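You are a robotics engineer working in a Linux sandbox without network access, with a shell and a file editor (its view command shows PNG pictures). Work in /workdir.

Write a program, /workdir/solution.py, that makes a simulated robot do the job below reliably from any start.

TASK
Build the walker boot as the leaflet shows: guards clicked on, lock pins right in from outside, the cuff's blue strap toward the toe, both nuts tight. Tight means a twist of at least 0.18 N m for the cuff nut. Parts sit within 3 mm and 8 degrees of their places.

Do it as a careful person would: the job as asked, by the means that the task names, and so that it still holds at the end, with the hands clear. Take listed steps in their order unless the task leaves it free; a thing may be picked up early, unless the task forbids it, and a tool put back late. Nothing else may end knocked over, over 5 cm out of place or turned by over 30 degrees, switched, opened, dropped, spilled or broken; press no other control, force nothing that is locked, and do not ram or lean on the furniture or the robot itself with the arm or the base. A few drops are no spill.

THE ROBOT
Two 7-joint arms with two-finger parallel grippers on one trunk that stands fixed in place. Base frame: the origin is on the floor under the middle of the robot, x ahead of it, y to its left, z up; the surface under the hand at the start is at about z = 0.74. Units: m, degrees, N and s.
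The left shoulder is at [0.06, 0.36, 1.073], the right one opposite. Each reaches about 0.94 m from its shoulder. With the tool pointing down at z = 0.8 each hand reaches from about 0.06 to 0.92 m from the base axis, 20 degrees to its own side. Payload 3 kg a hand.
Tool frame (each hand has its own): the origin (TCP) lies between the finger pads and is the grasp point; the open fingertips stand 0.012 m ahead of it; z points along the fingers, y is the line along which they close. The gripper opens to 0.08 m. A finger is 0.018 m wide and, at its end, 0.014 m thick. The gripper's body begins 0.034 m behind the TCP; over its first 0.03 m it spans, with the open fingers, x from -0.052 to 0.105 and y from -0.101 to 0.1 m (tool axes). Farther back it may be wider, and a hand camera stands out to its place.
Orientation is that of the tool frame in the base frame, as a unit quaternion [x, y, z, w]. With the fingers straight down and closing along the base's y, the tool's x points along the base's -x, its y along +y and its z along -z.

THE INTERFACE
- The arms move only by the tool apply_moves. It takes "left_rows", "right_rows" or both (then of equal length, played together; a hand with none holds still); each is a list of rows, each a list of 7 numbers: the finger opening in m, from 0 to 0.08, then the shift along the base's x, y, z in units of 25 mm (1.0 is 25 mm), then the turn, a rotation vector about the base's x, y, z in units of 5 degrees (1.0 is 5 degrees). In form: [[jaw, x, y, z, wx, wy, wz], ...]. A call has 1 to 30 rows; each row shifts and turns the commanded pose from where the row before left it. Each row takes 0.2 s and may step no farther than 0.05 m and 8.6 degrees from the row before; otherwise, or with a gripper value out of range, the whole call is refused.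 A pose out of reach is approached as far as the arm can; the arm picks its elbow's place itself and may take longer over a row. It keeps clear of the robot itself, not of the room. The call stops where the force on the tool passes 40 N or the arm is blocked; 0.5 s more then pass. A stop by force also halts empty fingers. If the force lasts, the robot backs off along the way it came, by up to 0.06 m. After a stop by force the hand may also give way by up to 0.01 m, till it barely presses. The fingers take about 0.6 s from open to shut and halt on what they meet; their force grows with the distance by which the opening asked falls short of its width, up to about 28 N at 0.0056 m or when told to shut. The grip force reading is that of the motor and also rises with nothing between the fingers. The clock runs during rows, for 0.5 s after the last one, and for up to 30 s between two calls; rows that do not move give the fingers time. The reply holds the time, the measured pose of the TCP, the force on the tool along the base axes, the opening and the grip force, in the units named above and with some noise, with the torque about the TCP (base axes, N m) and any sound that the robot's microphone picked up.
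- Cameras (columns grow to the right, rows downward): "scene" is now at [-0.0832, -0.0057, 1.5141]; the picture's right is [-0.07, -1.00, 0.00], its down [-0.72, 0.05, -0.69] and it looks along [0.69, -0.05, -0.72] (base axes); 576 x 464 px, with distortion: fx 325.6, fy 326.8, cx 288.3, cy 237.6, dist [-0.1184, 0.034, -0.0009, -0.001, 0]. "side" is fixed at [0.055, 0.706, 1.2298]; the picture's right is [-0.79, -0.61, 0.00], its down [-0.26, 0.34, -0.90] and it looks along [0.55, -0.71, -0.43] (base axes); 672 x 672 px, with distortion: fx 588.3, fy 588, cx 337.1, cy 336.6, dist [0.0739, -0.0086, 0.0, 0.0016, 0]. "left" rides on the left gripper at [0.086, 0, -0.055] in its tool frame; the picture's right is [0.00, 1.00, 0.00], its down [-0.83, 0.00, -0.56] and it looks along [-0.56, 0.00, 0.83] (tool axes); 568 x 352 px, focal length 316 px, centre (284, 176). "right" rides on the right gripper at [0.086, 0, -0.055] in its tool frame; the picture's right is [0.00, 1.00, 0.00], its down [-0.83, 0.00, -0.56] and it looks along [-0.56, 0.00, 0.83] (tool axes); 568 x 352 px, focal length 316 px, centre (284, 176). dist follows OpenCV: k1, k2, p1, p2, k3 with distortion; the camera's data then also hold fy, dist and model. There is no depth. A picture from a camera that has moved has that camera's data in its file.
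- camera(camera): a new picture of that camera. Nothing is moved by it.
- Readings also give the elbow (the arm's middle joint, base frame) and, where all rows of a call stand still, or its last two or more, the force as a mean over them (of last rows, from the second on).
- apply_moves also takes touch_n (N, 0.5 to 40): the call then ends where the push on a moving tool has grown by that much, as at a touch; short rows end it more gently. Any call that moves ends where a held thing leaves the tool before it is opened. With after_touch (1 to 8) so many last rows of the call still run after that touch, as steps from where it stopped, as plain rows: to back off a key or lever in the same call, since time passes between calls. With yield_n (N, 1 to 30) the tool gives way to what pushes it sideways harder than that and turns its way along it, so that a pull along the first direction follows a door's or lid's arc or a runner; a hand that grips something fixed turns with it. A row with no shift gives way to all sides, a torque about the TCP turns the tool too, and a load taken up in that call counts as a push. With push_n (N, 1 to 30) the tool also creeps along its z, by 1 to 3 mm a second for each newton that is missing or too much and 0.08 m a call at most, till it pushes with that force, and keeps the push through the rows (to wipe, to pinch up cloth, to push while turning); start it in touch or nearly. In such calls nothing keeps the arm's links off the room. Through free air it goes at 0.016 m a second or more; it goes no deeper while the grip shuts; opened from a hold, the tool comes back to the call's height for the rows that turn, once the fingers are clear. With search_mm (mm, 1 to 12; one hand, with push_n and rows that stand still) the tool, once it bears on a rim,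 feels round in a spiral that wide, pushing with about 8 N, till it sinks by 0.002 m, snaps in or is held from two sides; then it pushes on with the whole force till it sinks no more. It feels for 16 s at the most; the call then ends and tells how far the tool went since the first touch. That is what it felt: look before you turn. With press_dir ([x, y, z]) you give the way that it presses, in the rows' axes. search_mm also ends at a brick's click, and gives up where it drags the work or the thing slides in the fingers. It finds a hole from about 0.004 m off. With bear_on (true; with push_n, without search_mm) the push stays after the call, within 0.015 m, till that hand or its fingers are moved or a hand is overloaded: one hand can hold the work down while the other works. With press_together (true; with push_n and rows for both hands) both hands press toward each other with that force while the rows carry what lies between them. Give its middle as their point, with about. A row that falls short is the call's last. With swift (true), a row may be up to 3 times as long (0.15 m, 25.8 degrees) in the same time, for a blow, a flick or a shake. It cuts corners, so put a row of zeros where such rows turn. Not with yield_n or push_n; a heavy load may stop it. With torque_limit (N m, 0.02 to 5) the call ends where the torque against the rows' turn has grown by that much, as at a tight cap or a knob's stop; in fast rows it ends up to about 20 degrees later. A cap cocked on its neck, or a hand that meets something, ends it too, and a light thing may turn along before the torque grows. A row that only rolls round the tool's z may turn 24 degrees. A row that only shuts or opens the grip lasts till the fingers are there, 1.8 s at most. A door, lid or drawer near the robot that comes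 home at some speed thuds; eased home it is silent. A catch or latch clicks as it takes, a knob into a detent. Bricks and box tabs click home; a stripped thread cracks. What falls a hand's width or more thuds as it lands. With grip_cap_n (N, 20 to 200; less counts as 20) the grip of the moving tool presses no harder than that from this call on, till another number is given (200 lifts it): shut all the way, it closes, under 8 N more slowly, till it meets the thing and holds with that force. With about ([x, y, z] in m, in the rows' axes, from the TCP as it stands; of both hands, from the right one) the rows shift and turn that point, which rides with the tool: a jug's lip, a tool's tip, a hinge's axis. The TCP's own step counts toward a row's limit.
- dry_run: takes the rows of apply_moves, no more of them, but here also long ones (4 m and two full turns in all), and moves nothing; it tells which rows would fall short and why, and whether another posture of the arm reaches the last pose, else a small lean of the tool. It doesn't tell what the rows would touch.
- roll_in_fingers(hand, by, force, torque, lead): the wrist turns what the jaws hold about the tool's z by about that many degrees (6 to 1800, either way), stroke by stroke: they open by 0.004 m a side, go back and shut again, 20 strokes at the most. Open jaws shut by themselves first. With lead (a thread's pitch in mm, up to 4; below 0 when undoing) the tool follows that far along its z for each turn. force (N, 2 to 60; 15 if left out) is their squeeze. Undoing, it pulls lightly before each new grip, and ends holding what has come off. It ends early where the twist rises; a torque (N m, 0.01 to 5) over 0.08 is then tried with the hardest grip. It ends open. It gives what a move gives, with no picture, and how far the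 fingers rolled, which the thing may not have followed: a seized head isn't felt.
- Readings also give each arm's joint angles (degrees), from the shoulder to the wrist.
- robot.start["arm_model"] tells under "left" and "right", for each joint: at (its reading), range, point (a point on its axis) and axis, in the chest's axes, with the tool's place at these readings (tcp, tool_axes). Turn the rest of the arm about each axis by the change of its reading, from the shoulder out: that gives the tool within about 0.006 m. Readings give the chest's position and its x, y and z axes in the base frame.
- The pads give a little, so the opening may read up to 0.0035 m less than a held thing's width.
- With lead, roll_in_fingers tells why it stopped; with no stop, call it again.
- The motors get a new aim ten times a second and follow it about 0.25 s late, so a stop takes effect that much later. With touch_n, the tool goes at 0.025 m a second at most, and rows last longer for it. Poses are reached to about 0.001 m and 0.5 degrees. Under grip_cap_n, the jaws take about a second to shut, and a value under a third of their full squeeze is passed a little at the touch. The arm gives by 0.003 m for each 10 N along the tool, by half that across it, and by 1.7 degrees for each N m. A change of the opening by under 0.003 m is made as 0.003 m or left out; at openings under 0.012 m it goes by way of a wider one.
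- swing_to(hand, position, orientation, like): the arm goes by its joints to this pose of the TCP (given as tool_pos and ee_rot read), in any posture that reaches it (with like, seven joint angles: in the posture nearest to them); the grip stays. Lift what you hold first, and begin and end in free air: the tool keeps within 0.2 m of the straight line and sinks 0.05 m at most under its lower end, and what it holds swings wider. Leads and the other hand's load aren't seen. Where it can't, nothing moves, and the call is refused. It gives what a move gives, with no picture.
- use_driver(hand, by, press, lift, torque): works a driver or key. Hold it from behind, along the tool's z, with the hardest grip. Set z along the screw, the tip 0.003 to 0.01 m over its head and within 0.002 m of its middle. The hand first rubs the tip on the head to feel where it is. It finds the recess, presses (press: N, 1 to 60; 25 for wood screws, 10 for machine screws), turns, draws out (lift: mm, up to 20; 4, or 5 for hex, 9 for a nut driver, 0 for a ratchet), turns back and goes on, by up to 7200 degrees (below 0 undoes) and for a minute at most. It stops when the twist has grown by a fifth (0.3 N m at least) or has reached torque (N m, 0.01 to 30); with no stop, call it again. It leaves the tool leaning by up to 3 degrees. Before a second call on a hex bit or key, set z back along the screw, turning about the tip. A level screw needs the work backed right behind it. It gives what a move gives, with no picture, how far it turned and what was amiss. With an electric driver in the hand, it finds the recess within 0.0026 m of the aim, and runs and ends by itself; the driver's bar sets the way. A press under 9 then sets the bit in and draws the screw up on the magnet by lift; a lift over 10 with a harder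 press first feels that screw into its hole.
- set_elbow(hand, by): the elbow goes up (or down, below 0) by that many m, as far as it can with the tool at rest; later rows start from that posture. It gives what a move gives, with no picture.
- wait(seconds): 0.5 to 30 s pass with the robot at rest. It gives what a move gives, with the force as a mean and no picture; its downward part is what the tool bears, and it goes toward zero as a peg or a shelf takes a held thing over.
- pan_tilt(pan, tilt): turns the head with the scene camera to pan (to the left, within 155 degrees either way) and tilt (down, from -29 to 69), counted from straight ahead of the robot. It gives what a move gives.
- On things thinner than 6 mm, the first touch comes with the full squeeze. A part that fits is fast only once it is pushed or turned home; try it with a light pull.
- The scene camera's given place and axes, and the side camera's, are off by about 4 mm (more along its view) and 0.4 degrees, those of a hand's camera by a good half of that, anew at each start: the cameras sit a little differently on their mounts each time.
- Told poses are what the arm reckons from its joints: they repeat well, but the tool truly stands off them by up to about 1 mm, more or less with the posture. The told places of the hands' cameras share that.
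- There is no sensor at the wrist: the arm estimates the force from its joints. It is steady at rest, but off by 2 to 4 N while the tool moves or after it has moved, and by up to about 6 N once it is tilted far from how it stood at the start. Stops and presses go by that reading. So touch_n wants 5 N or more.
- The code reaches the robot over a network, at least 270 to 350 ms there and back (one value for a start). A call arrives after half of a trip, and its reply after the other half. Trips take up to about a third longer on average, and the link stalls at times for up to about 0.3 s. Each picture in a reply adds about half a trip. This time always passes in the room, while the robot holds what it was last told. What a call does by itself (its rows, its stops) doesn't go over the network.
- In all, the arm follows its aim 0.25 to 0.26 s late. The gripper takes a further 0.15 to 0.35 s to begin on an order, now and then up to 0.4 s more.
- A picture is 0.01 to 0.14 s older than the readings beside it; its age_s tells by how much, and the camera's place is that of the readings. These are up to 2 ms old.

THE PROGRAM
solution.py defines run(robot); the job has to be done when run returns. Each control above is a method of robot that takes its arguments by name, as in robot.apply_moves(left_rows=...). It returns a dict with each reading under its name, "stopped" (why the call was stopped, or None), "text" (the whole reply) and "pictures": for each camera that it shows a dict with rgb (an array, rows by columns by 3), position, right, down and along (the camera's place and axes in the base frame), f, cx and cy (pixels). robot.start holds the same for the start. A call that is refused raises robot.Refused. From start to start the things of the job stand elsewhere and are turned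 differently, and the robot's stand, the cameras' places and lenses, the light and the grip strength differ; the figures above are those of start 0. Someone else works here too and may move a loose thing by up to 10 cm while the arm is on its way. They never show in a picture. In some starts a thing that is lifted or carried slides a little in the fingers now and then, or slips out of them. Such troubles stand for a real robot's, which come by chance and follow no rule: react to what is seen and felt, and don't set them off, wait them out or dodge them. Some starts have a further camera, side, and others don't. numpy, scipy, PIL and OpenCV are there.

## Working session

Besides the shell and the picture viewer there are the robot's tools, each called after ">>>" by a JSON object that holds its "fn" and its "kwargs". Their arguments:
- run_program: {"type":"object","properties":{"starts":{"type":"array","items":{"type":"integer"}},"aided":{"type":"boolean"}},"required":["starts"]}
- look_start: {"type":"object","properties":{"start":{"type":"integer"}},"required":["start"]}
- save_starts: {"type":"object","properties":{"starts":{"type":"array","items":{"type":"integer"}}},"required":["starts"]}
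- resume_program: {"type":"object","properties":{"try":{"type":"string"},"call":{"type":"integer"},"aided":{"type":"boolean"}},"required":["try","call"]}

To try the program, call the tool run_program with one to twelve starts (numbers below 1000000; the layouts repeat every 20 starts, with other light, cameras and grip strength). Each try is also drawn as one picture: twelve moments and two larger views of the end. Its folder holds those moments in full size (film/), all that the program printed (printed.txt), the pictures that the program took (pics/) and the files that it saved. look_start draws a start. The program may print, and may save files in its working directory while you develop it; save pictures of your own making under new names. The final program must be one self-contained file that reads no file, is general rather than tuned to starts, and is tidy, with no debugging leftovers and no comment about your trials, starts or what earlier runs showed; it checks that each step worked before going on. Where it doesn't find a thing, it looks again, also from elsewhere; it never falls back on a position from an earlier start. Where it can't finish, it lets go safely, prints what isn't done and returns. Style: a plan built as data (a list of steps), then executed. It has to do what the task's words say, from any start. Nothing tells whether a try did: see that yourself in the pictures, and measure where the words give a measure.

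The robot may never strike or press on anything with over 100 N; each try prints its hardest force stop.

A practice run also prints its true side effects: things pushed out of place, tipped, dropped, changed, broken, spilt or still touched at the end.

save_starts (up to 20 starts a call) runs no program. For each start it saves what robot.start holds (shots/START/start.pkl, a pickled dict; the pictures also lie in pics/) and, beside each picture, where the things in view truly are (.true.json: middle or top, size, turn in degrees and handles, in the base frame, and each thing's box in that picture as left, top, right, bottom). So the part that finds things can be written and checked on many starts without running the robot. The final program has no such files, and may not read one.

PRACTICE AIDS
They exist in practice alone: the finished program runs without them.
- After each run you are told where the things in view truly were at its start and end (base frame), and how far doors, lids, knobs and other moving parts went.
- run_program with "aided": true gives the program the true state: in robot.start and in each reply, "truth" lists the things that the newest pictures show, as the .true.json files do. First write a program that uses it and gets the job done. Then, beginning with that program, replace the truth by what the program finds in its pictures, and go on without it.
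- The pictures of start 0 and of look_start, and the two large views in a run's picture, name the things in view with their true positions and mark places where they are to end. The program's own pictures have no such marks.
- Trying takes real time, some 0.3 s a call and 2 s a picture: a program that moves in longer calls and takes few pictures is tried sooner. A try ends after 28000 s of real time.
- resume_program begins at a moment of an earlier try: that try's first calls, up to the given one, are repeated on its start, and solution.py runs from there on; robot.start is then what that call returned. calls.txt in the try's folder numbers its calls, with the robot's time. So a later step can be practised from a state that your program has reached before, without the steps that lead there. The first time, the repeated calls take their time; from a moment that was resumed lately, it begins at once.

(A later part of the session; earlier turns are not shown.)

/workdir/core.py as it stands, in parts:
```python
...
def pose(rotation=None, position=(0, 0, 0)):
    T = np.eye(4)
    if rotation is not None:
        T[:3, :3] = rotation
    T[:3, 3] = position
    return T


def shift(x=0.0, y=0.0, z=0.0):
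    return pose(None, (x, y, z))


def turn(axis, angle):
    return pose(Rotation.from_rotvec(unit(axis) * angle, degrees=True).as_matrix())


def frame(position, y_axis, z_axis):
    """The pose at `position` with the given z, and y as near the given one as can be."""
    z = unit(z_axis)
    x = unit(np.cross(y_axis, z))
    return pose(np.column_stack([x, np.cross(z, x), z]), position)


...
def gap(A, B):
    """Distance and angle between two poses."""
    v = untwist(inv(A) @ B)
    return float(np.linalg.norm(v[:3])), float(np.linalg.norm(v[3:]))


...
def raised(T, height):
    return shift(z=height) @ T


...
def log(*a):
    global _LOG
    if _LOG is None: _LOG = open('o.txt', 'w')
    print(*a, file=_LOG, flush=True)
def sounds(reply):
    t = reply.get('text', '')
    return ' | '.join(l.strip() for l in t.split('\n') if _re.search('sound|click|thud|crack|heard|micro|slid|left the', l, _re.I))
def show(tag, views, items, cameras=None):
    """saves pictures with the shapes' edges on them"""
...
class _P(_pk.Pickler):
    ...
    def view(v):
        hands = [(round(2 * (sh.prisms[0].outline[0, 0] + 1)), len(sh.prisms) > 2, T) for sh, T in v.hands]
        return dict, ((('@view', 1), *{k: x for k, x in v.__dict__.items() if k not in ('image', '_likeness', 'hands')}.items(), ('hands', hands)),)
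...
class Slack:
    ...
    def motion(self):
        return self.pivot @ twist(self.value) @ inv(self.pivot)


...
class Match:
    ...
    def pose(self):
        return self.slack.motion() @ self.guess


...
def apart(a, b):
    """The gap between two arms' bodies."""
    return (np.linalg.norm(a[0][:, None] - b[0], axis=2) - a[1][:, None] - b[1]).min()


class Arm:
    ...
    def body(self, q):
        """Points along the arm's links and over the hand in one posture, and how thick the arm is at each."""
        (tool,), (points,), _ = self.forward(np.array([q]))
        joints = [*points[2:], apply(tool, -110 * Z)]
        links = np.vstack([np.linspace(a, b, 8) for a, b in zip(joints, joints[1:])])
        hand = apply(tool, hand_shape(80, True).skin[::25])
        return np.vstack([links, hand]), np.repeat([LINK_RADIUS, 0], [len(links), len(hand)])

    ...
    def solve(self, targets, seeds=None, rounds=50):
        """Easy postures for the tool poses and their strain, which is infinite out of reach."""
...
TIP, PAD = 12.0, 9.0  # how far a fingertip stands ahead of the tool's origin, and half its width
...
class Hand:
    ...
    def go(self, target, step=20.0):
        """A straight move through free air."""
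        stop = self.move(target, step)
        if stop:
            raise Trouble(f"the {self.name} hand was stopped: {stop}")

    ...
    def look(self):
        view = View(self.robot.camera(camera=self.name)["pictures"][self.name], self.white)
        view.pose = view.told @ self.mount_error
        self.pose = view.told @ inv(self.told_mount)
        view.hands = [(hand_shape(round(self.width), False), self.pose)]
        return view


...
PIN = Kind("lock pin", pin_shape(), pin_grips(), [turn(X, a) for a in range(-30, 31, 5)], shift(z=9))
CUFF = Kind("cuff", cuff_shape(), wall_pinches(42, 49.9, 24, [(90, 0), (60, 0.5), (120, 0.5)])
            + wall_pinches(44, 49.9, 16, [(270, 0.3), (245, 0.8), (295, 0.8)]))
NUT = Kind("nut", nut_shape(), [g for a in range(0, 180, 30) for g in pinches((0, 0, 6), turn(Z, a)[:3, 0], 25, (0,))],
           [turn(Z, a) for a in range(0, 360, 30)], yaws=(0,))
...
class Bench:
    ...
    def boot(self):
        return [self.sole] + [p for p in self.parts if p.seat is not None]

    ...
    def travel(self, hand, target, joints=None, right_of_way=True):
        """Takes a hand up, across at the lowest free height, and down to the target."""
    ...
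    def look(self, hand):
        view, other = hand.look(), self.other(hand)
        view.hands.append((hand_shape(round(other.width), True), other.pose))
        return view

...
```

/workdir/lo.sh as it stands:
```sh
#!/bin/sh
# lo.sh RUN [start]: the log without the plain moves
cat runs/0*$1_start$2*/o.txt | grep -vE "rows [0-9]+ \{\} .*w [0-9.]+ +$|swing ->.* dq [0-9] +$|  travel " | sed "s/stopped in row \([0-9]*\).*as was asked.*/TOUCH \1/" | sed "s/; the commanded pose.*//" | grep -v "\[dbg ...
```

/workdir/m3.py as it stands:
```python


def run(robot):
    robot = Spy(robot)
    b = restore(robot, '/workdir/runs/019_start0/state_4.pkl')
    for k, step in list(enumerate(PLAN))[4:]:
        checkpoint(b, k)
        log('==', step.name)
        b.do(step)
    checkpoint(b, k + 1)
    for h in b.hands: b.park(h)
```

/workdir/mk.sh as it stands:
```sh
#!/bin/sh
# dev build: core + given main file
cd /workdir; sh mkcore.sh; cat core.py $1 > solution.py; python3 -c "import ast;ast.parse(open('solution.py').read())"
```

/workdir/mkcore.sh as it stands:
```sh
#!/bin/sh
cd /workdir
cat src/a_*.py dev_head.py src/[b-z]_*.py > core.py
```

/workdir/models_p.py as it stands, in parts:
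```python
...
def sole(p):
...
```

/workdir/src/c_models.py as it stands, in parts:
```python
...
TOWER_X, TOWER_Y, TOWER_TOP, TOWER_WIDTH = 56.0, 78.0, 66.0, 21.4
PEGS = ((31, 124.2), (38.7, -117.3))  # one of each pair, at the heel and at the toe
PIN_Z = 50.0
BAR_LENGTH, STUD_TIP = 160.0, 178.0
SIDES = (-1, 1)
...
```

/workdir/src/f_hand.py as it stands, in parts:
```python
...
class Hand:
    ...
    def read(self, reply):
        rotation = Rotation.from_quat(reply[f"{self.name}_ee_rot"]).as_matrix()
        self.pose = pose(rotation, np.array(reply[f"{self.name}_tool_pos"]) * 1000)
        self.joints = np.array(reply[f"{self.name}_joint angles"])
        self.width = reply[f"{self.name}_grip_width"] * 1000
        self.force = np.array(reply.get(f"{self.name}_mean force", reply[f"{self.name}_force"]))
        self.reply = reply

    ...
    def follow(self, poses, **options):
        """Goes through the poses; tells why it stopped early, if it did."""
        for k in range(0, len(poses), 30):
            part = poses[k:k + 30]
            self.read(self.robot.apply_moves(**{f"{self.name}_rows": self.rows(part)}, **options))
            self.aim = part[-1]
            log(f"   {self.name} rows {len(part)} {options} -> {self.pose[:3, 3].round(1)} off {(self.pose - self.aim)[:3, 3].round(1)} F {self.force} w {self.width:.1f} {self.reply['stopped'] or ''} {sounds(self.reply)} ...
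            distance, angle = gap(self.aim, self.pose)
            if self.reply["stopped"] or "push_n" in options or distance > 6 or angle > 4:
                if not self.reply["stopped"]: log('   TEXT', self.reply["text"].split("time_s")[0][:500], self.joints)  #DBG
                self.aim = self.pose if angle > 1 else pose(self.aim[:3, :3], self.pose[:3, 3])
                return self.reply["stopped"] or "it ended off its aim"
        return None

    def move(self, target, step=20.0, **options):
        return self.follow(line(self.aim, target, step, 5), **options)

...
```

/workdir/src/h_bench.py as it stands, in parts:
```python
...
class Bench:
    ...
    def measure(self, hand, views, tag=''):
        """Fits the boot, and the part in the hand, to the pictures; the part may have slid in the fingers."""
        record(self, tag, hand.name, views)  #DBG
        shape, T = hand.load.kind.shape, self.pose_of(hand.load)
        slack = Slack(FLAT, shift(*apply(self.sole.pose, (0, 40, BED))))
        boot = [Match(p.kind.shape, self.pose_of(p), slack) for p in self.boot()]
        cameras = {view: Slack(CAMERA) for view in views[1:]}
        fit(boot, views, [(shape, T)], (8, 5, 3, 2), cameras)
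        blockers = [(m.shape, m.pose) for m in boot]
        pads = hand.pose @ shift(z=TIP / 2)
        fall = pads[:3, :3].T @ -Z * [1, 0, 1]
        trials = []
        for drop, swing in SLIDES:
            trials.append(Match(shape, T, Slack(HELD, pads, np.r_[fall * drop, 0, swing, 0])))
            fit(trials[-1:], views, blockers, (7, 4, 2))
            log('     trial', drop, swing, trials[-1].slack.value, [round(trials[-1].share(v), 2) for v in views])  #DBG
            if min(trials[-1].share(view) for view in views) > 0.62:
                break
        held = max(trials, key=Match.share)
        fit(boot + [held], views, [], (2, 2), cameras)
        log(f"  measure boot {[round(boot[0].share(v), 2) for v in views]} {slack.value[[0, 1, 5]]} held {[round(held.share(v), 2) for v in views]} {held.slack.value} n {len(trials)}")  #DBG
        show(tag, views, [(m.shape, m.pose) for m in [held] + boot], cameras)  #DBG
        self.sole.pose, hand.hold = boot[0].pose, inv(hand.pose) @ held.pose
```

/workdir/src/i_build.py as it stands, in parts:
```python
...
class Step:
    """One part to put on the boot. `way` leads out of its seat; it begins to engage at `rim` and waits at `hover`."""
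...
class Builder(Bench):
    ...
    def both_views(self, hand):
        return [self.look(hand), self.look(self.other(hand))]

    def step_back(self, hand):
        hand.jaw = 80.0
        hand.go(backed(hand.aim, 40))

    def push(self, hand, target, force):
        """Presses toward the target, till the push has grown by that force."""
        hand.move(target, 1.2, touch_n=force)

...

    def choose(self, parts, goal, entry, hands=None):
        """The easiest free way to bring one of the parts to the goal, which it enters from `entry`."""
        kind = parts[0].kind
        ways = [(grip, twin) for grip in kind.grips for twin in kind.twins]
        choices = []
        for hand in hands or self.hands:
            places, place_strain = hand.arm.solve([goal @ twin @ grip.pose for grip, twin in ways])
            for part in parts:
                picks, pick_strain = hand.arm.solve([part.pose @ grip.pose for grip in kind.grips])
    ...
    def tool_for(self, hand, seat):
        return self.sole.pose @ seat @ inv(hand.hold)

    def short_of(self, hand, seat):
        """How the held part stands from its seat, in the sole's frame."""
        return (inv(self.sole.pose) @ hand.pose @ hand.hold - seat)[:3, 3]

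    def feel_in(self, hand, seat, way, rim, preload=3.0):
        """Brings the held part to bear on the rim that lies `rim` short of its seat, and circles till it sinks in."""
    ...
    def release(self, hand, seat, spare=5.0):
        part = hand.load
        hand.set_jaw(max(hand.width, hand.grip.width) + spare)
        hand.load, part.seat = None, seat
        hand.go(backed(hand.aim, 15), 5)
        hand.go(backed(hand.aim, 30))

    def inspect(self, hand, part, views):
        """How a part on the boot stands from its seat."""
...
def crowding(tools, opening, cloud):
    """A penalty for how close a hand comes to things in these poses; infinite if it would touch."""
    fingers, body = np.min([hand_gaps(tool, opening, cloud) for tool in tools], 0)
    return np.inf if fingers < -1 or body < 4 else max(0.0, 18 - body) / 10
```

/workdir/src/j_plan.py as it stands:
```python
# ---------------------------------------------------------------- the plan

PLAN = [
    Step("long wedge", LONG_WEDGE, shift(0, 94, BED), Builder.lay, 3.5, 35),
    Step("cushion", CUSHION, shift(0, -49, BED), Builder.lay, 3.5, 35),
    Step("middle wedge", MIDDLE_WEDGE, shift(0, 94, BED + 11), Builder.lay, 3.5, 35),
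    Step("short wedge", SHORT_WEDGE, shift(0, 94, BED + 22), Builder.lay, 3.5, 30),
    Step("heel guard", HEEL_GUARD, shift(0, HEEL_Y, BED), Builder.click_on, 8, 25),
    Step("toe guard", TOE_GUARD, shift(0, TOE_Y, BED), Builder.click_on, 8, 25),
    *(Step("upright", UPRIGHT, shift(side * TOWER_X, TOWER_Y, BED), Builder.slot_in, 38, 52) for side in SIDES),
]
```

>>> {"fn": "resume_program", "kwargs": {"try": "019_start0", "call": 177}}

```text
start 0: the program crashed; ended at 377 s after 34 calls; force stops 0; side effects: none; picture: runs/021_start0/film.png
truly, at the start (base frame, m): boot sole middle [0.627, -0.055, 0.773], turned -75.0 degrees; long heel wedge middle [0.518, -0.408, 0.755], turned -106.0 degrees; middle heel wedge middle [0.529, -0.51, 0.755], turned 53.0 degrees; short heel wedge middle [0.548, -0.313, 0.753], turned -88.0 degrees; forefoot cushion middle [0.68, -0.307, 0.753], turned -88.0 degrees; calf cuff middle [0.675, 0.314, 0.77], turned -96.0 degrees; boot upright middle [0.498, 0.316, 0.764], turned -33.0 degrees; lock pin middle [0.484, 0.176, 0.757], turned -96.0 degrees; boot upright middle [0.566, 0.309, 0.764], turned -33.0 degrees; lock pin middle [0.552, 0.17, 0.757], turned -96.0 degrees; toe guard middle [0.722, -0.446, 0.761], turned -88.0 degrees; heel guard middle [0.645, -0.448, 0.768], turned -88.0 degrees; cuff nut middle [0.636, 0.191, 0.757], turned 174.0 degrees; cuff nut middle [0.69, 0.185, 0.757], turned 174.0 degrees; boot left board middle [0.598, 0.27, 0.75], turned -96.0 degrees; boot right board middle [0.618, -0.401, 0.744], turned -88.0 degrees
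truly, at the end (base frame, m): boot sole middle [0.629, -0.055, 0.773], turned -75.0 degrees; long heel wedge middle [0.705, -0.035, 0.775], turned -75.0 degrees; middle heel wedge middle [0.712, -0.033, 0.786], turned -75.0 degrees; short heel wedge middle [0.715, -0.033, 0.795], turned -75.0 degrees; forefoot cushion middle [0.581, -0.068, 0.773], turned -75.0 degrees; calf cuff middle [0.675, 0.314, 0.77], turned -96.0 degrees; boot upright middle [0.498, 0.316, 0.764], turned -33.0 degrees; lock pin middle [0.484, 0.176, 0.757], turned -96.0 degrees; boot upright middle [0.566, 0.309, 0.764], turned -33.0 degrees; lock pin middle [0.552, 0.17, 0.757], turned -96.0 degrees; toe guard middle [0.722, -0.446, 0.761], turned -88.0 degrees; heel guard middle [0.749, -0.023, 0.788], turned -75.0 degrees; cuff nut middle [0.636, 0.191, 0.757], turned 174.0 degrees; cuff nut middle [0.69, 0.185, 0.757], turned 174.0 degrees; boot leaflet middle [0.958, -0.042, 0.873], turned -95.0 degrees; boot left board middle [0.598, 0.27, 0.75], turned -96.0 degrees
Traceback (most recent call last):
  File "solution.py", line 1502, in run
    b.do(step)
    ~~~~^^^^^^
  File "solution.py", line 1302, in do
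    step.method(self, hand, step, seat)
    ~~~~~~~~~~~^^^^^^^^^^^^^^^^^^^^^^^^
  File "solution.py", line 1362, in click_on
    hand.go(raised(tool, 20), 6)
    ~~~~~~~^^^^^^^^^^^^^^^^^^^^^
  File "solution.py", line 875, in go
    raise Trouble(f"the {self.name} hand was stopped: {stop}")
<run_path>.Trouble: the right hand was stopped: it ended off its aim
```

```bash
cd /workdir; sh lo.sh 21
```

```text
## checkpoint 4 call 177 sim 0 real 0 in calls 0
== heel guard
  choose heel guard: right grip 0 twin [0. 0. 0.] cost 0.83 of 2 q [  -7.   35.   -1.  115.    1.   29. -101.] [ 25.  63.   2.  59.  -2.  59. -78.]
  confirm heel guard [0.9] (611.2,-448.9,748.6) yaw -88.5 tilt 0.1 moved [0.5 1.2]
  confirm heel guard [0.91, 0.94] (611.3,-448.8,748.4) yaw -88.4 tilt 0.1 moved [0.2 0.1]
   right rows 5 {'touch_n': 12} -> [ 657.4 -447.2  789.8] off [0.3 0.4 0.4] F [ 1.6 -0.4 -2.4] w 23.8  
   left swing -> [592.1 164.  987.2] q [ 29.   3.  -8. 136.  46.  20. -69.] dq 11  
  measure boot [0.91, 0.85] [ 0.34  0.41 -0.15] held [0.83, 0.83] [ 0.75 -0.68 -0.22  0.29 -0.05 -0.37] n 15
   right rows 7 {'touch_n': 20} -> [759.1 -19.9 813.9] off [ 0.2 -0.3  0.3] F [ 0.1 -1.8 -1. ] w 12.3  
   short [0.11 0.1  4.79]
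  inspect heel guard off [-0.39 -0.5   1.39  0.28 -0.05  0.02] share 0.86 sole 0.85 [ 0.57 -0.26  0.02 -0.    0.   -0.05]
   right rows 20 {'touch_n': 28} -> [750.6 -23.3 820.4] off [ 1.5  0.2 14.1] F [-5.4 -5.4 19.8] w 48.0  heard: snap
   TEXT  [25.3 58.8  1.  64.1 -1.2 56.9 11.9]
  above 0.1
   TEXT  [25.3 57.4  1.1 65.7 -1.1 56.9 11.9]
!! TROUBLE the right hand was stopped: it ended off its aim
```

```bash
cd /workdir; grep "trial" runs/021_start0/o.txt | head -8; python3 - <<'E'
p='src/f_hand.py'; s=open(p).read()
i=s.index("            distance, angle = gap(self.aim, self.pose)"); j=s.index("    def move(")
s=s[:i]+'''            if gap(self.aim, self.pose)[0] > 6 or self.reply["stopped"]: log('   TEXT', repr(self.reply["text"].split("chest axes")[-1][55:500]), [k for k in self.reply if 'left_' not in k and 'right_' not in k and 'chest' not in k])  #DBG
            if self.reply["stopped"]:
                self.aim = self.pose if gap(self.aim, self.pose)[1] > 1 else pose(self.aim[:3, :3], self.pose[:3, 3])
                return self.reply["stopped"]
        return None

'''+s[j:]
open(p,'w').write(s)
E
cat > m4.py <<'E'


def run(robot):
    r = robot.apply_moves(left_rows=[[0.08, 0.5, -1.4, -0.3, 0, 0, 0]] * 2)
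    print(r['text'], r['stopped'], list(r))
    r = robot.apply_moves(left_rows=[[0.08, 0, 1.0, 0, 0, 0, 0]] * 2)
    print(r['left_tool_pos'])
E
sh mk.sh m4.py
```

```text
     trial 0 0 [ 0.7  -0.79 -0.09  0.39 -0.18  0.  ] [0.83, 0.57]
     trial 0 -6 [ 0.7  -0.79 -0.09  0.39 -0.18  0.01] [0.83, 0.56]
     trial 0 6 [ 0.7  -0.79 -0.09  0.39 -0.19  0.  ] [0.82, 0.57]
     trial 0 -13 [ 0.7  -0.79 -0.09  0.39 -0.19  0.01] [0.82, 0.56]
     trial 0 13 [ 0.51 -0.61 -0.59  0.66  0.55  0.  ] [0.47, 0.46]
     trial 5 0 [ 0.7  -0.79 -0.09  0.39 -0.19  0.01] [0.84, 0.56]
     trial 5 -6 [ 0.7  -0.79 -0.09  0.39 -0.19  0.01] [0.83, 0.56]
     trial 5 6 [ 0.7  -0.79 -0.08  0.39 -0.19  0.02] [0.83, 0.57]
```

>>> {"fn": "resume_program", "kwargs": {"try": "016_start0", "call": 127}}

```text
start 0: the program ran to its end; ended at 242 s after 2 calls; force stops 0; side effects: wb wedge1 is still touched; picture: runs/022_start0/film.png
truly, at the start (base frame, m): boot sole middle [0.627, -0.055, 0.773], turned -75.0 degrees; long heel wedge middle [0.518, -0.408, 0.755], turned -106.0 degrees; middle heel wedge middle [0.529, -0.51, 0.755], turned 53.0 degrees; short heel wedge middle [0.548, -0.313, 0.753], turned -88.0 degrees; forefoot cushion middle [0.68, -0.307, 0.753], turned -88.0 degrees; calf cuff middle [0.675, 0.314, 0.77], turned -96.0 degrees; boot upright middle [0.498, 0.316, 0.764], turned -33.0 degrees; lock pin middle [0.484, 0.176, 0.757], turned -96.0 degrees; boot upright middle [0.566, 0.309, 0.764], turned -33.0 degrees; lock pin middle [0.552, 0.17, 0.757], turned -96.0 degrees; toe guard middle [0.722, -0.446, 0.761], turned -88.0 degrees; heel guard middle [0.645, -0.448, 0.768], turned -88.0 degrees; cuff nut middle [0.636, 0.191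, 0.757], turned 174.0 degrees; cuff nut middle [0.69, 0.185, 0.757], turned 174.0 degrees; boot left board middle [0.598, 0.27, 0.75], turned -96.0 degrees; boot right board middle [0.618, -0.401, 0.744], turned -88.0 degrees
truly, at the end (base frame, m): boot sole middle [0.629, -0.055, 0.773], turned -75.0 degrees; long heel wedge middle [0.704, -0.035, 0.775], turned -75.0 degrees; middle heel wedge middle [0.712, -0.033, 0.821], turned -75.0 degrees; short heel wedge middle [0.548, -0.313, 0.753], turned -88.0 degrees; forefoot cushion middle [0.581, -0.068, 0.773], turned -75.0 degrees; calf cuff middle [0.675, 0.314, 0.77], turned -96.0 degrees; boot upright middle [0.498, 0.316, 0.764], turned -33.0 degrees; lock pin middle [0.484, 0.176, 0.757], turned -96.0 degrees; boot upright middle [0.566, 0.309, 0.764], turned -33.0 degrees; lock pin middle [0.552, 0.17, 0.757], turned -96.0 degrees; toe guard middle [0.722, -0.446, 0.761], turned -88.0 degrees; heel guard middle [0.645, -0.448, 0.768], turned -88.0 degrees; cuff nut middle [0.636, 0.191, 0.757], turned 174.0 degrees; cuff nut middle [0.69, 0.185, 0.757], turned 174.0 degrees; boot leaflet middle [0.958, -0.042, 0.873], turned -95.0 degrees; boot left board middle [0.598, 0.27, 0.75], turned -96.0 degrees
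time_s: 240.4
left_tool_pos: [0.5546, 0.0703, 0.9543]
left_ee_rot: [0.326, 0.924, -0.027, 0.196]
left_force: [0.5, -1.8, 0.6]
left_wrist_torque: [0.22, 0.08, 0.13]
left_grip_width: 0.08
left_finger_force: 0.1
left_joint angles: [21.1, 7.4, 8.5, 137.1, -8.4, 12.9, -1.6]
left_elbow: [0.1688, 0.3051, 1.376]
left hand out of reach, approached as far as the arm can: row 1 (row 1: the arm would meet the other arm; short by 0.038 m and 0.0 degrees)
right_tool_pos: [0.7116, -0.0331, 0.8277]
right_ee_rot: [-0.13, 0.991, -0.001, -0.002]
right_force: [0.0, -0.1, -1.4]
right_wrist_torque: [0.0, -0.05, 0.02]
right_grip_width: 0.0554
right_finger_force: 28.3
right_joint angles: [25.3, 49.3, 1.8, 80.3, -1.8, 50.6, 12.6]
right_elbow: [0.3238, -0.2319, 1.216]
left joints allow a turn about the tool's z of: [50.0, -20.0]
chest position: [-0.0001, 0.0001, 1.073]
chest axes: [[1.0, 0.0, 0.0], [0.0, 1.0, 0.0], [0.0, 0.0, 1.0]]
head pan, tilt: [-4.1, 46.5] None ['stopped', 'text', 'time_s', 'left_tool_pos', 'left_ee_rot', 'left_force', 'left_wrist_torque', 'left_grip_width', 'left_finger_force', 'left_joint angles', 'left_elbow', 'left hand out of reach, approached as far as the arm can', 'right_tool_pos', 'right_ee_rot', 'right_force', 'right_wrist_torque', 'right_grip_width', 'right_finger_force', 'right_joint angles', 'right_elbow', "left joints allow a turn about the tool's z of", 'chest position', 'chest axes', 'head pan, tilt', 'pictures']
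[0.5547, 0.1213, 0.9541]
```

```bash
cd /workdir; python3 - <<'E'
p='src/f_hand.py'; s=open(p).read()
i=s.index("            if gap(self.aim, self.pose)[0] > 6 or self.reply"); j=s.index("    def move(")
s=s[:i]+'''            stop = self.reply["stopped"] or next((v for k, v in self.reply.items() if "out of reach" in k), None)
            if stop:
                if not self.reply["stopped"]: log('   SHORT', stop, self.joints)  #DBG
                self.aim = self.pose if gap(self.aim, self.pose)[1] > 1 else pose(self.aim[:3, :3], self.pose[:3, 3])
                return stop
        return None

'''+s[j:]
open(p,'w').write(s)
p='src/h_bench.py'; s=open(p).read()
s=s.replace('''        blockers = [(m.shape, m.pose) for m in boot]
''','''        for view, camera in cameras.items():
            view.pose, camera.value = view.pose @ camera.motion(), np.zeros(6)
        blockers = [(m.shape, m.pose) for m in boot]
''')
open(p,'w').write(s)
E
sh mk.sh m3.py
```

```text
(no output)
```

>>> {"fn": "resume_program", "kwargs": {"try": "019_start0", "call": 177}}

```text
start 0: the program crashed; ended at 343 s after 16 calls; force stops 0; side effects: none; picture: runs/023_start0/film.png
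truly, at the start (base frame, m): boot sole middle [0.627, -0.055, 0.773], turned -75.0 degrees; long heel wedge middle [0.518, -0.408, 0.755], turned -106.0 degrees; middle heel wedge middle [0.529, -0.51, 0.755], turned 53.0 degrees; short heel wedge middle [0.548, -0.313, 0.753], turned -88.0 degrees; forefoot cushion middle [0.68, -0.307, 0.753], turned -88.0 degrees; calf cuff middle [0.675, 0.314, 0.77], turned -96.0 degrees; boot upright middle [0.498, 0.316, 0.764], turned -33.0 degrees; lock pin middle [0.484, 0.176, 0.757], turned -96.0 degrees; boot upright middle [0.566, 0.309, 0.764], turned -33.0 degrees; lock pin middle [0.552, 0.17, 0.757], turned -96.0 degrees; toe guard middle [0.722, -0.446, 0.761], turned -88.0 degrees; heel guard middle [0.645, -0.448, 0.768], turned -88.0 degrees; cuff nut middle [0.636, 0.191, 0.757], turned 174.0 degrees; cuff nut middle [0.69, 0.185, 0.757], turned 174.0 degrees; boot left board middle [0.598, 0.27, 0.75], turned -96.0 degrees; boot right board middle [0.618, -0.401, 0.744], turned -88.0 degrees
truly, at the end (base frame, m): boot sole middle [0.629, -0.055, 0.773], turned -75.0 degrees; long heel wedge middle [0.704, -0.035, 0.775], turned -75.0 degrees; middle heel wedge middle [0.712, -0.033, 0.786], turned -75.0 degrees; short heel wedge middle [0.714, -0.033, 0.795], turned -75.0 degrees; forefoot cushion middle [0.581, -0.068, 0.773], turned -75.0 degrees; calf cuff middle [0.675, 0.314, 0.77], turned -96.0 degrees; boot upright middle [0.498, 0.316, 0.764], turned -33.0 degrees; lock pin middle [0.484, 0.176, 0.757], turned -96.0 degrees; boot upright middle [0.566, 0.309, 0.764], turned -33.0 degrees; lock pin middle [0.552, 0.17, 0.757], turned -96.0 degrees; toe guard middle [0.722, -0.446, 0.761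], turned -88.0 degrees; heel guard middle [0.749, -0.023, 0.789], turned -75.0 degrees; cuff nut middle [0.636, 0.191, 0.757], turned 174.0 degrees; cuff nut middle [0.69, 0.185, 0.757], turned 174.0 degrees; boot leaflet middle [0.958, -0.042, 0.873], turned -95.0 degrees; boot left board middle [0.598, 0.27, 0.75], turned -96.0 degrees
Traceback (most recent call last):
  File "solution.py", line 1504, in run
    b.do(step)
    ~~~~^^^^^^
  File "solution.py", line 1303, in do
    self.present(hand, step, seat)
    ~~~~~~~~~~~~^^^^^^^^^^^^^^^^^^
  File "solution.py", line 1323, in present
    self.watch(hand, [hover, self.tool_for(hand, seat)])
    ~~~~~~~~~~^^^^^^^^^^^^^^^^^^^^^^^^^^^^^^^^^^^^^^^^^^
  File "solution.py", line 1114, in watch
    self.travel(other, *best[1:], right_of_way=False)
    ~~~~~~~~~~~^^^^^^^^^^^^^^^^^^^^^^^^^^^^^^^^^^^^^^
  File "solution.py", line 1075, in travel
    raise Trouble(f"the {hand.name} hand was stopped: {stop}")
<run_path>.Trouble: the left hand was stopped: stopped in row 1 (right hand): the held thing left the tool; the commanded pose is now the measured one
```

```bash
cd /workdir; sh lo.sh 23
```

```text
## checkpoint 4 call 177 sim 0 real 0 in calls 0
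== heel guard
  choose heel guard: right grip 0 twin [0. 0. 0.] cost 0.83 of 2 q [  -7.   35.   -1.  115.    1.   29. -101.] [ 25.  63.   2.  59.  -2.  59. -78.]
  confirm heel guard [0.9] (611.2,-448.9,748.6) yaw -88.5 tilt 0.1 moved [0.5 1.2]
  confirm heel guard [0.91, 0.94] (611.3,-448.8,748.4) yaw -88.4 tilt 0.1 moved [0.2 0.1]
   right rows 5 {'touch_n': 12} -> [ 657.4 -447.2  789.8] off [0.3 0.4 0.4] F [ 1.6 -0.4 -2.4] w 23.8  
   left rows 15 {} -> [ 380.1  430.2 1070.1] off [-211.9  265.9   82.7] F [ 1.4 -0.2  1.9] w 80.0 stopped in row 1 (right hand): the held thing left the tool
!! TROUBLE the left hand was stopped: stopped in row 1 (right hand): the held thing left the tool
```

```bash
cd /workdir; tail -12 runs/023_start0/o.txt | cut -c1-250; tail -7 runs/023_start0/calls.txt; grep -A8 "touch_n': 12" runs/021_start0/o.txt | cut -c1-150; sed -n '187,194p' runs/021_start0/calls.txt
```

```text
   right rows 4 {} -> [ 656.8 -447.3  829.7] off [-0.3  0.4  0.2] F [ 0.62 -2.24 -2.21] w 23.8  
   right rows 2 {} -> [ 656.8 -447.2  809.2] off [-0.3  0.4 -0.2] F [ 1.6 -1.2 -1.1] w 23.8  
   right rows 5 {'touch_n': 12} -> [ 657.4 -447.2  789.8] off [0.3 0.4 0.4] F [ 1.6 -0.4 -2.4] w 23.8  
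   right rows 4 {} -> [ 657.3 -447.2  789.6] off [0.2 0.4 0.2] F [ 1.58 -0.46 -2.52] w 12.3  
   right rows 4 {} -> [ 657.1 -447.2  818.9] off [-0.   0.4 -0.5] F [ 0.7 -1.7 -2.5] w 12.3  
  travel right h 130 rows 20 to [759. -20. 834.]
   right rows 20 {} -> [760.2 -21.5 869.4] off [ 0.9 -1.1 -0.6] F [ 2.2 -4.1 -3.8] w 12.1  
   right swing -> [759.1 -19.7 870.2] q [ 24.  57.   3.  60.  -2.  63. -78.] dq 1  
   right rows 2 {} -> [759.3 -20.2 834.8] off [-0.   0.2  0.4] F [ 0.6 -0.4 -1.6] w 0.0  
  travel left h 40 rows 15 to [592. 164. 987.]
   left rows 15 {} -> [ 380.1  430.2 1070.1] off [-211.9  265.9   82.7] F [ 1.4 -0.2  1.9] w 80.0 stopped in row 1 (right hand): the held thing left the tool; the commanded pose is now the measured one stopped in row 1 (right hand): the held thing le
!! TROUBLE the left hand was stopped: stopped in row 1 (right hand): the held thing left the tool; the commanded pose is now the measured one
187 331.0 s apply_moves
188 333.0 s apply_moves
189 334.6 s apply_moves
190 339.7 s apply_moves
191 340.8 s swing_to
192 342.1 s apply_moves
193 342.9 s apply_moves
   right rows 5 {'touch_n': 12} -> [ 657.4 -447.2  789.8] off [0.3 0.4 0.4] F [ 1.6 -0.4 -2.4] w 23.8  
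   right rows 4 {} -> [ 657.3 -447.2  789.6] off [0.2 0.4 0.2] F [ 1.58 -0.46 -2.52] w 12.3  
   right rows 4 {} -> [ 657.1 -447.2  818.9] off [-0.   0.4 -0.5] F [ 0.7 -1.7 -2.5] w 12.3  
  travel right h 130 rows 20 to [759. -20. 834.]
   right rows 20 {} -> [760.2 -21.5 869.5] off [ 0.9 -1.1 -0.5] F [ 2.2 -4.1 -3.8] w 12.3  
   right swing -> [759.1 -19.7 870.2] q [ 24.  57.   3.  60.  -2.  63. -78.] dq 1  
   right rows 2 {} -> [759.3 -20.2 834.5] off [-0.   0.2  0.1] F [ 0.9 -0.4 -2.2] w 12.3  
  travel left h 40 rows 15 to [592. 164. 987.]
   left rows 15 {} -> [590.9 164.1 987.4] off [-1.1 -0.2  0. ] F [-0.6 -0.5  1.4] w 80.0  
187 331.0 s apply_moves
188 333.0 s apply_moves
189 334.6 s apply_moves
190 339.7 s apply_moves
191 340.8 s swing_to
192 342.1 s apply_moves
193 346.1 s apply_moves
194 347.4 s swing_to
```

>>> {"fn": "resume_program", "kwargs": {"try": "019_start0", "call": 177}}

```text
start 0: the program crashed; ended at 504 s after 102 calls; force stops 0; side effects: none; picture: runs/024_start0/film.png
truly, at the start (base frame, m): boot sole middle [0.627, -0.055, 0.773], turned -75.0 degrees; long heel wedge middle [0.518, -0.408, 0.755], turned -106.0 degrees; middle heel wedge middle [0.529, -0.51, 0.755], turned 53.0 degrees; short heel wedge middle [0.548, -0.313, 0.753], turned -88.0 degrees; forefoot cushion middle [0.68, -0.307, 0.753], turned -88.0 degrees; calf cuff middle [0.675, 0.314, 0.77], turned -96.0 degrees; boot upright middle [0.498, 0.316, 0.764], turned -33.0 degrees; lock pin middle [0.484, 0.176, 0.757], turned -96.0 degrees; boot upright middle [0.566, 0.309, 0.764], turned -33.0 degrees; lock pin middle [0.552, 0.17, 0.757], turned -96.0 degrees; toe guard middle [0.722, -0.446, 0.761], turned -88.0 degrees;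 heel guard middle [0.645, -0.448, 0.768], turned -88.0 degrees; cuff nut middle [0.636, 0.191, 0.757], turned 174.0 degrees; cuff nut middle [0.69, 0.185, 0.757], turned 174.0 degrees; boot left board middle [0.598, 0.27, 0.75], turned -96.0 degrees; boot right board middle [0.618, -0.401, 0.744], turned -88.0 degrees
truly, at the end (base frame, m): boot sole middle [0.629, -0.055, 0.773], turned -75.0 degrees; long heel wedge middle [0.705, -0.035, 0.775], turned -75.0 degrees; middle heel wedge middle [0.712, -0.033, 0.786], turned -75.0 degrees; short heel wedge middle [0.715, -0.033, 0.795], turned -75.0 degrees; forefoot cushion middle [0.581, -0.067, 0.773], turned -75.0 degrees; calf cuff middle [0.675, 0.314, 0.77], turned -96.0 degrees; boot upright middle [0.69, 0.019, 0.857], turned -75.0 degrees; lock pin middle [0.484, 0.176, 0.757], turned -96.0 degrees; boot upright middle [0.566, 0.309, 0.764], turned -38.0 degrees; lock pin middle [0.552, 0.17, 0.757], turned -96.0 degrees; toe guard middle [0.515, -0.085, 0.781], turned -75.0 degrees; heel guard middle [0.749, -0.023, 0.788], turned -75.0 degrees; cuff nut middle [0.636, 0.191, 0.757], turned 174.0 degrees; cuff nut middle [0.69, 0.185, 0.757], turned 174.0 degrees; boot left board middle [0.598, 0.27, 0.75], turned -96.0 degrees; boot leaflet middle [0.958, -0.042, 0.873], turned -95.0 degrees
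Traceback (most recent call last):
  File "solution.py", line 1504, in run
    b.do(step)
    ~~~~^^^^^^
  File "solution.py", line 1302, in do
    hand, seat = self.fetch(step)
                 ~~~~~~~~~~^^^^^^
  File "solution.py", line 1317, in fetch
    self.pick(choice)
    ~~~~~~~~~^^^^^^^^
  File "solution.py", line 1416, in pick
    hand, part, grip = choice.hand, choice.part, choice.grip
                       ^^^^^^^^^^^
AttributeError: 'NoneType' object has no attribute 'hand'
```

```bash
cd /workdir; sh lo.sh 24
```

```text
## checkpoint 4 call 177 sim 0 real 0 in calls 0
== heel guard
  choose heel guard: right grip 0 twin [0. 0. 0.] cost 0.83 of 2 q [  -7.   35.   -1.  115.    1.   29. -101.] [ 25.  63.   2.  59.  -2.  59. -78.]
  confirm heel guard [0.9] (611.2,-448.9,748.6) yaw -88.5 tilt 0.1 moved [0.5 1.2]
  confirm heel guard [0.91, 0.94] (611.4,-448.8,748.4) yaw -88.4 tilt 0.1 moved [0.2 0.1]
   right rows 5 {'touch_n': 12} -> [ 657.7 -447.1  789.5] off [0.5 0.4 0.1] F [ 1.2 -0.8 -3. ] w 23.8  
   left swing -> [591.5 163.8 987.4] q [ 29.   3.  -8. 136.  46.  20. -69.] dq 11  
  measure boot [0.92, 0.84] [ 0.29  0.29 -0.19] held [0.82, 0.83] [ 0.82 -0.62  1.61  0.15 -0.09 -0.29] n 1
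   right rows 7 {'touch_n': 20} -> [759.1 -20.  815.6] off [ 0.2 -0.3  0. ] F [ 0.5 -1.4 -3.4] w 12.3  
   short [0.3  0.09 4.58]
  inspect heel guard off [-0.35 -0.27  1.32  0.24 -0.03 -0.09] share 0.85 sole 0.84 [ 0.45 -0.15  0.01  0.    0.   -0.01]
   right rows 20 {'touch_n': 28} -> [750.2 -23.1 820.4] off [ 1.3  0.4 14.1] F [-4.7 -6.5 18.1] w 48.0  heard: snap
  above 0.1
  inspect heel guard off [-0.13  0.29 -0.29  0.55  0.37  0.28] share 0.80 sole 0.87 [-0.22  0.03 -0.01  0.   -0.    0.07]
## checkpoint 5 call 214 sim 379 real 79 in calls 77
== toe guard
  choose toe guard: right grip 1 twin [0. 0. 0.] cost 0.53 of 10 q [  -7.   43.   -1.  103.    2.   33. -102.] [ 27.  25.   4. 133.  -5.  22. -70.]
  confirm toe guard [0.94] (758.1,-444.1,748.0) yaw -88.1 tilt 0.3 moved [1.9 1.6]
  confirm toe guard [0.94, 0.94] (757.9,-444.1,748.2) yaw -88.1 tilt 0.3 moved [0.3 0.2]
   right rows 5 {'touch_n': 12} -> [ 707.1 -446.1  773.6] off [ 0.9 -0.2  0.3] F [ 1.8 -1.6 -1.6] w 24.4  
  measure boot [0.87, 0.89] [0.04 0.53 0.04] held [0.91, 0.74] [ 0.52 -0.18  0.11 -0.18  0.69  0.17] n 1
   right rows 7 {'touch_n': 20} -> [499.  -88.9 798.3] off [ 0.1 -0.3  0.3] F [ 0.6 -3.8 -3.3] w 12.3  
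   short [ 0.45 -0.06  4.71]
  inspect toe guard off [-0.34 -0.37  0.94 -0.08  0.23  0.01] share 0.88 sole 0.91 [ 1.04 -0.2   0.02 -0.01 -0.   -0.03]
   right rows 20 {'touch_n': 28} -> [516.7 -85.2 806.7] off [ 0.4 -0.3 14.4] F [ 2.5 -2.9  0.8] w 63.1 TOUCH 19
  above 0.4
  inspect toe guard off [ 0.04 -0.59 -0.41 -0.01 -0.08 -0.09] share 0.88 sole 0.93 [-0.16 -0.2   0.03 -0.   -0.   -0.02]
## checkpoint 6 call 249 sim 442 real 155 in calls 150
== upright
  choose upright: left grip 14 twin [  0.   0. 180.] cost 2.18 of 54 q [ 22.  28.  -1. 133. -58.  50. -25.] [  17.   36.    9.  102.   75.   32. -116.]
  confirm upright [0.9] (507.1,403.4,765.5) yaw -88.4 tilt 90.5 moved [1.8 0.7]
  confirm upright [0.9, 0.96] (507.1,403.5,765.6) yaw -86.5 tilt 90.4 moved [0.1 0.1]
   left rows 6 {'touch_n': 12} -> [495.6 287.6 767.7] off [-0.  -0.4 -0.1] F [-0.6  0.9  3.3] w 43.9  
  measure boot [0.9, 0.86] [-0.39  0.14  0.07] held [0.95, 0.81] [ 0.57 -0.31  0.71 -0.15 -0.89  0.  ] n 1
   left rows 7 {'touch_n': 20} -> [689.1  22.2 919. ] off [-0.5 -0.  -1. ] F [ 0.6 -3.2 -0.5] w 31.9  
   short [ 0.15 -0.77 33.55]
   left rows 11 {'touch_n': 20} -> [689.7  22.2 889.4] off [ 0.1 -0.  -0.1] F [ 1.4 -3.1  1.3] w 31.9  
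   short [ 0.07 -0.38  3.94]
   left rows 8 {'touch_n': 12} -> [689.7  22.4 885.5] off [0.1 0.2 5. ] F [ 0.7 -1.9 10.9] w 31.9  
   short [ 0.35 -0.08  0.05]
  inspect upright off [ 0.92 -0.38 -0.03 -0.17 -0.29  0.17] share 0.79 sole 0.87 [-0.16  0.1  -0.   -0.   -0.   -0.04]
## checkpoint 7 call 279 sim 503 real 241 in calls 234
== upright
```

```bash
cd /workdir; grep -c snap runs/024_start0/o.txt; python3 - <<'E'
p='src/i_build.py'; s=open(p).read()
s=s.replace('''    def choose(self''','''    def back_up(self, hand, side):
        """Sets the shut fingertips against the outside of a tower, or against the pin in it."""
        pinned = any(p.kind is PIN and p.seat[0, 3] * side > 0 for p in self.boot()[1:])
        spot = np.array([side * (TOWER_X + TOWER_WIDTH / 2 + (PIN_HEAD if pinned else 0)), TOWER_Y, PIN_Z])
        tools = []
        for tilt in (25, 35, 45):
            for sign in SIDES:
                tool = frame(spot, sign * Y, turn(Y, side * tilt)[:3, :3] @ -Z)
                tools.append(self.sole.pose @ tool @ shift(np.sign(tool[0, 0]) * side * PAD, 0, -TIP))
        outward = self.sole.pose[:3, 0] * side
        postures, strains = hand.arm.solve(tools)
        cloud, other = self.cloud(), self.other(hand)
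        costs = [strain + crowding([tool], 0, cloud) for tool, strain in zip(tools, strains)]
        best = int(np.argmin(costs))
        log('  back', np.round(costs, 2), [apart(hand.arm.body(q), other.arm.body(other.joints)).round() for q in postures])  #DBG
        hand.jaw = 0.0
        self.travel(hand, shift(*outward * 20) @ tools[best], postures[best], right_of_way=False)
        hand.go(tools[best], 4)
        return outward

    def pin_in(self, hand, step, seat):
        part, other = hand.load, self.other(hand)
        outward = self.back_up(other, -step.way[0])
        self.measure(hand, [self.look(hand)], 'backed')
        self.feel_in(hand, seat, step.way, step.rim, 6)
        for d in (12, 8, 5, 3, 1, -1, -3, -5, -7, -9, -11, -13, -15):
            hand.move(self.tool_for(hand, shift(*step.way * d) @ seat), 1.2)
            log('  d', d, self.short_of(hand, seat), hand.force, sounds(hand.reply))
            if np.linalg.norm(hand.force) > 24: break
        hand.move(self.tool_for(hand, seat), 2)
        self.release(hand, seat, 6)
        other.go(shift(*outward * 25) @ other.aim, 8)
        self.step_back(hand)
        self.inspect(hand, part, [self.look(hand)])

    def hang_on(self, hand, step, seat):
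        part = hand.load
        hand.go(self.tool_for(hand, raised(seat, 26)), 6)
        self.measure(hand, self.both_views(hand), 'low')
        self.feel_in(hand, seat, step.way, step.rim, 5)
        self.push(hand, self.tool_for(hand, raised(seat, -3)), 12)
        log('   short', self.short_of(hand, seat))  #DBG
        self.release(hand, seat, 8)
        self.step_back(hand)
        self.inspect(hand, part, self.both_views(hand))

    def screw_on(self, hand, step, seat):
        part = hand.load
        hand.go(self.tool_for(hand, raised(seat, 17)), 4)
        self.push(hand, self.tool_for(hand, raised(seat, 9)), 12)
        log('   short', self.short_of(hand, seat))  #DBG
        for k in range(4):
            hand.read(self.robot.roll_in_fingers(hand=hand.name, by=1800, lead=1.0, torque=0.25))
            log(self.short_of(hand, seat), hand.width, {k: v for k, v in hand.reply.items() if 'left_' not in k and 'right_' not in k and 'chest' not in k and k != 'text'})
            if k == 0: log(hand.reply['text'])
            hand.aim = hand.pose
            show('screw', self.both_views(hand)[1:], [])
            if k == 1: break

    def choose(self''')
open(p,'w').write(s)
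p='src/c_models.py'; s=open(p).read()
s=s.replace("PIN_Z = 50.0\n","PIN_Z, PIN_HEAD = 50.0, 14.5\n")
open(p,'w').write(s)
p='src/j_plan.py'; s=open(p).read()
s=s.replace('''38, 52) for side in SIDES),
''','''38, 52) for side in (1, -1)),
    *(Step("lock pin", PIN, shift(side * (TOWER_X + TOWER_WIDTH / 2), TOWER_Y, PIN_Z) @ turn(Z, 90 + 90 * side),
           Builder.pin_in, 22, 34, side * X) for side in (1, -1)),
    Step("cuff", CUFF, shift(0, TOWER_Y, 148), Builder.hang_on, 18, 68),
    *(Step("nut", NUT, shift(side * TOWER_X, TOWER_Y, 193), Builder.screw_on, 13, 26) for side in (1, -1)),
''')
open(p,'w').write(s)
E
sed -i 's/019_start0.state_4/024_start0\/state_6/; s/\[4:\]/[6:]/' m3.py; sh mk.sh m3.py
```

```text
2
```

>>> {"fn": "resume_program", "kwargs": {"try": "024_start0", "call": 249}}

```text
start 0: the program crashed; ended at 498 s after 29 calls; force stops 0; side effects: none; picture: runs/025_start0/film.png
truly, at the start (base frame, m): boot sole middle [0.627, -0.055, 0.773], turned -75.0 degrees; long heel wedge middle [0.518, -0.408, 0.755], turned -106.0 degrees; middle heel wedge middle [0.529, -0.51, 0.755], turned 53.0 degrees; short heel wedge middle [0.548, -0.313, 0.753], turned -88.0 degrees; forefoot cushion middle [0.68, -0.307, 0.753], turned -88.0 degrees; calf cuff middle [0.675, 0.314, 0.77], turned -96.0 degrees; boot upright middle [0.498, 0.316, 0.764], turned -33.0 degrees; lock pin middle [0.484, 0.176, 0.757], turned -96.0 degrees; boot upright middle [0.566, 0.309, 0.764], turned -33.0 degrees; lock pin middle [0.552, 0.17, 0.757], turned -96.0 degrees; toe guard middle [0.722, -0.446, 0.761], turned -88.0 degrees; heel guard middle [0.645, -0.448, 0.768], turned -88.0 degrees; cuff nut middle [0.636, 0.191, 0.757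], turned 174.0 degrees; cuff nut middle [0.69, 0.185, 0.757], turned 174.0 degrees; boot left board middle [0.598, 0.27, 0.75], turned -96.0 degrees; boot right board middle [0.618, -0.401, 0.744], turned -88.0 degrees
truly, at the end (base frame, m): boot sole middle [0.629, -0.055, 0.773], turned -75.0 degrees; long heel wedge middle [0.705, -0.035, 0.775], turned -75.0 degrees; middle heel wedge middle [0.712, -0.033, 0.786], turned -75.0 degrees; short heel wedge middle [0.715, -0.033, 0.795], turned -75.0 degrees; forefoot cushion middle [0.581, -0.068, 0.773], turned -75.0 degrees; calf cuff middle [0.675, 0.314, 0.77], turned -96.0 degrees; boot upright middle [0.718, -0.089, 0.857], turned -75.0 degrees; lock pin middle [0.484, 0.176, 0.757], turned -96.0 degrees; boot upright middle [0.566, 0.309, 0.764], turned -37.0 degrees; lock pin middle [0.552, 0.17, 0.757], turned -96.0 degrees; toe guard middle [0.515, -0.085, 0.781], turned -75.0 degrees; heel guard middle [0.749, -0.023, 0.788], turned -75.0 degrees; cuff nut middle [0.636, 0.191, 0.757], turned 174.0 degrees; cuff nut middle [0.69, 0.185, 0.757], turned 174.0 degrees; boot leaflet middle [0.958, -0.042, 0.873], turned -95.0 degrees; boot right board middle [0.618, -0.401, 0.744], turned -88.0 degrees
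Traceback (most recent call last):
  File "solution.py", line 1567, in run
    b.do(step)
    ~~~~^^^^^^
  File "solution.py", line 1302, in do
    hand, seat = self.fetch(step)
                 ~~~~~~~~~~^^^^^^
  File "solution.py", line 1317, in fetch
    self.pick(choice)
    ~~~~~~~~~^^^^^^^^
  File "solution.py", line 1475, in pick
    hand, part, grip = choice.hand, choice.part, choice.grip
                       ^^^^^^^^^^^
AttributeError: 'NoneType' object has no attribute 'hand'
```

```bash
cd /workdir; sh lo.sh 25
```

```text
## checkpoint 6 call 249 sim 0 real 140 in calls 0
== upright
  choose upright: left grip 14 twin [  0.   0. 180.] cost 2.23 of 64 q [ 22.  28.  -1. 133. -58.  50. -25.] [  23.   48.   11.   84.   64.   27. -100.]
  confirm upright [0.9] (507.2,403.2,765.7) yaw -75.2 tilt 90.6 moved [2.  0.5]
  confirm upright [0.89, 0.97] (507.2,403.3,765.6) yaw -69.6 tilt 90.4 moved [0.2 0.2]
   left rows 5 {'touch_n': 12} -> [496.  288.3 767.4] off [ 0.3  0.5 -0.4] F [-0.2 -0.4  3. ] w 43.9  
  measure boot [0.0, 0.87] [-1.28  0.81 -0.05] held [0.95, 0.82] [ 0.21 -0.46 -0.04  0.15 -0.77 -0.04] n 1
   left rows 7 {'touch_n': 20} -> [717.  -86.1 918.4] off [-0.6 -0.4 -0.7] F [ 1.5 -2.6 -1.2] w 31.9  
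   short [ 0.18 -0.64 33.75]
   left rows 11 {'touch_n': 20} -> [717.2 -86.2 888.1] off [-0.4 -0.5 -0.5] F [ 1.6 -2.2 -1.3] w 31.9  
   short [ 0.5  -0.35  3.46]
   left rows 8 {'touch_n': 12} -> [717.5 -85.3 884.7] off [-0.1  0.4  5.1] F [ 1.  -1.9  7.6] w 31.9  
   short [-0.27 -0.2   0.06]
  inspect upright off [ 0.63 -0.35  0.15 -0.12 -0.22  0.02] share 0.79 sole 0.87 [ 0.38 -0.22 -0.01 -0.    0.    0.01]
## checkpoint 7 call 278 sim 497 real 218 in calls 75
== upright
```

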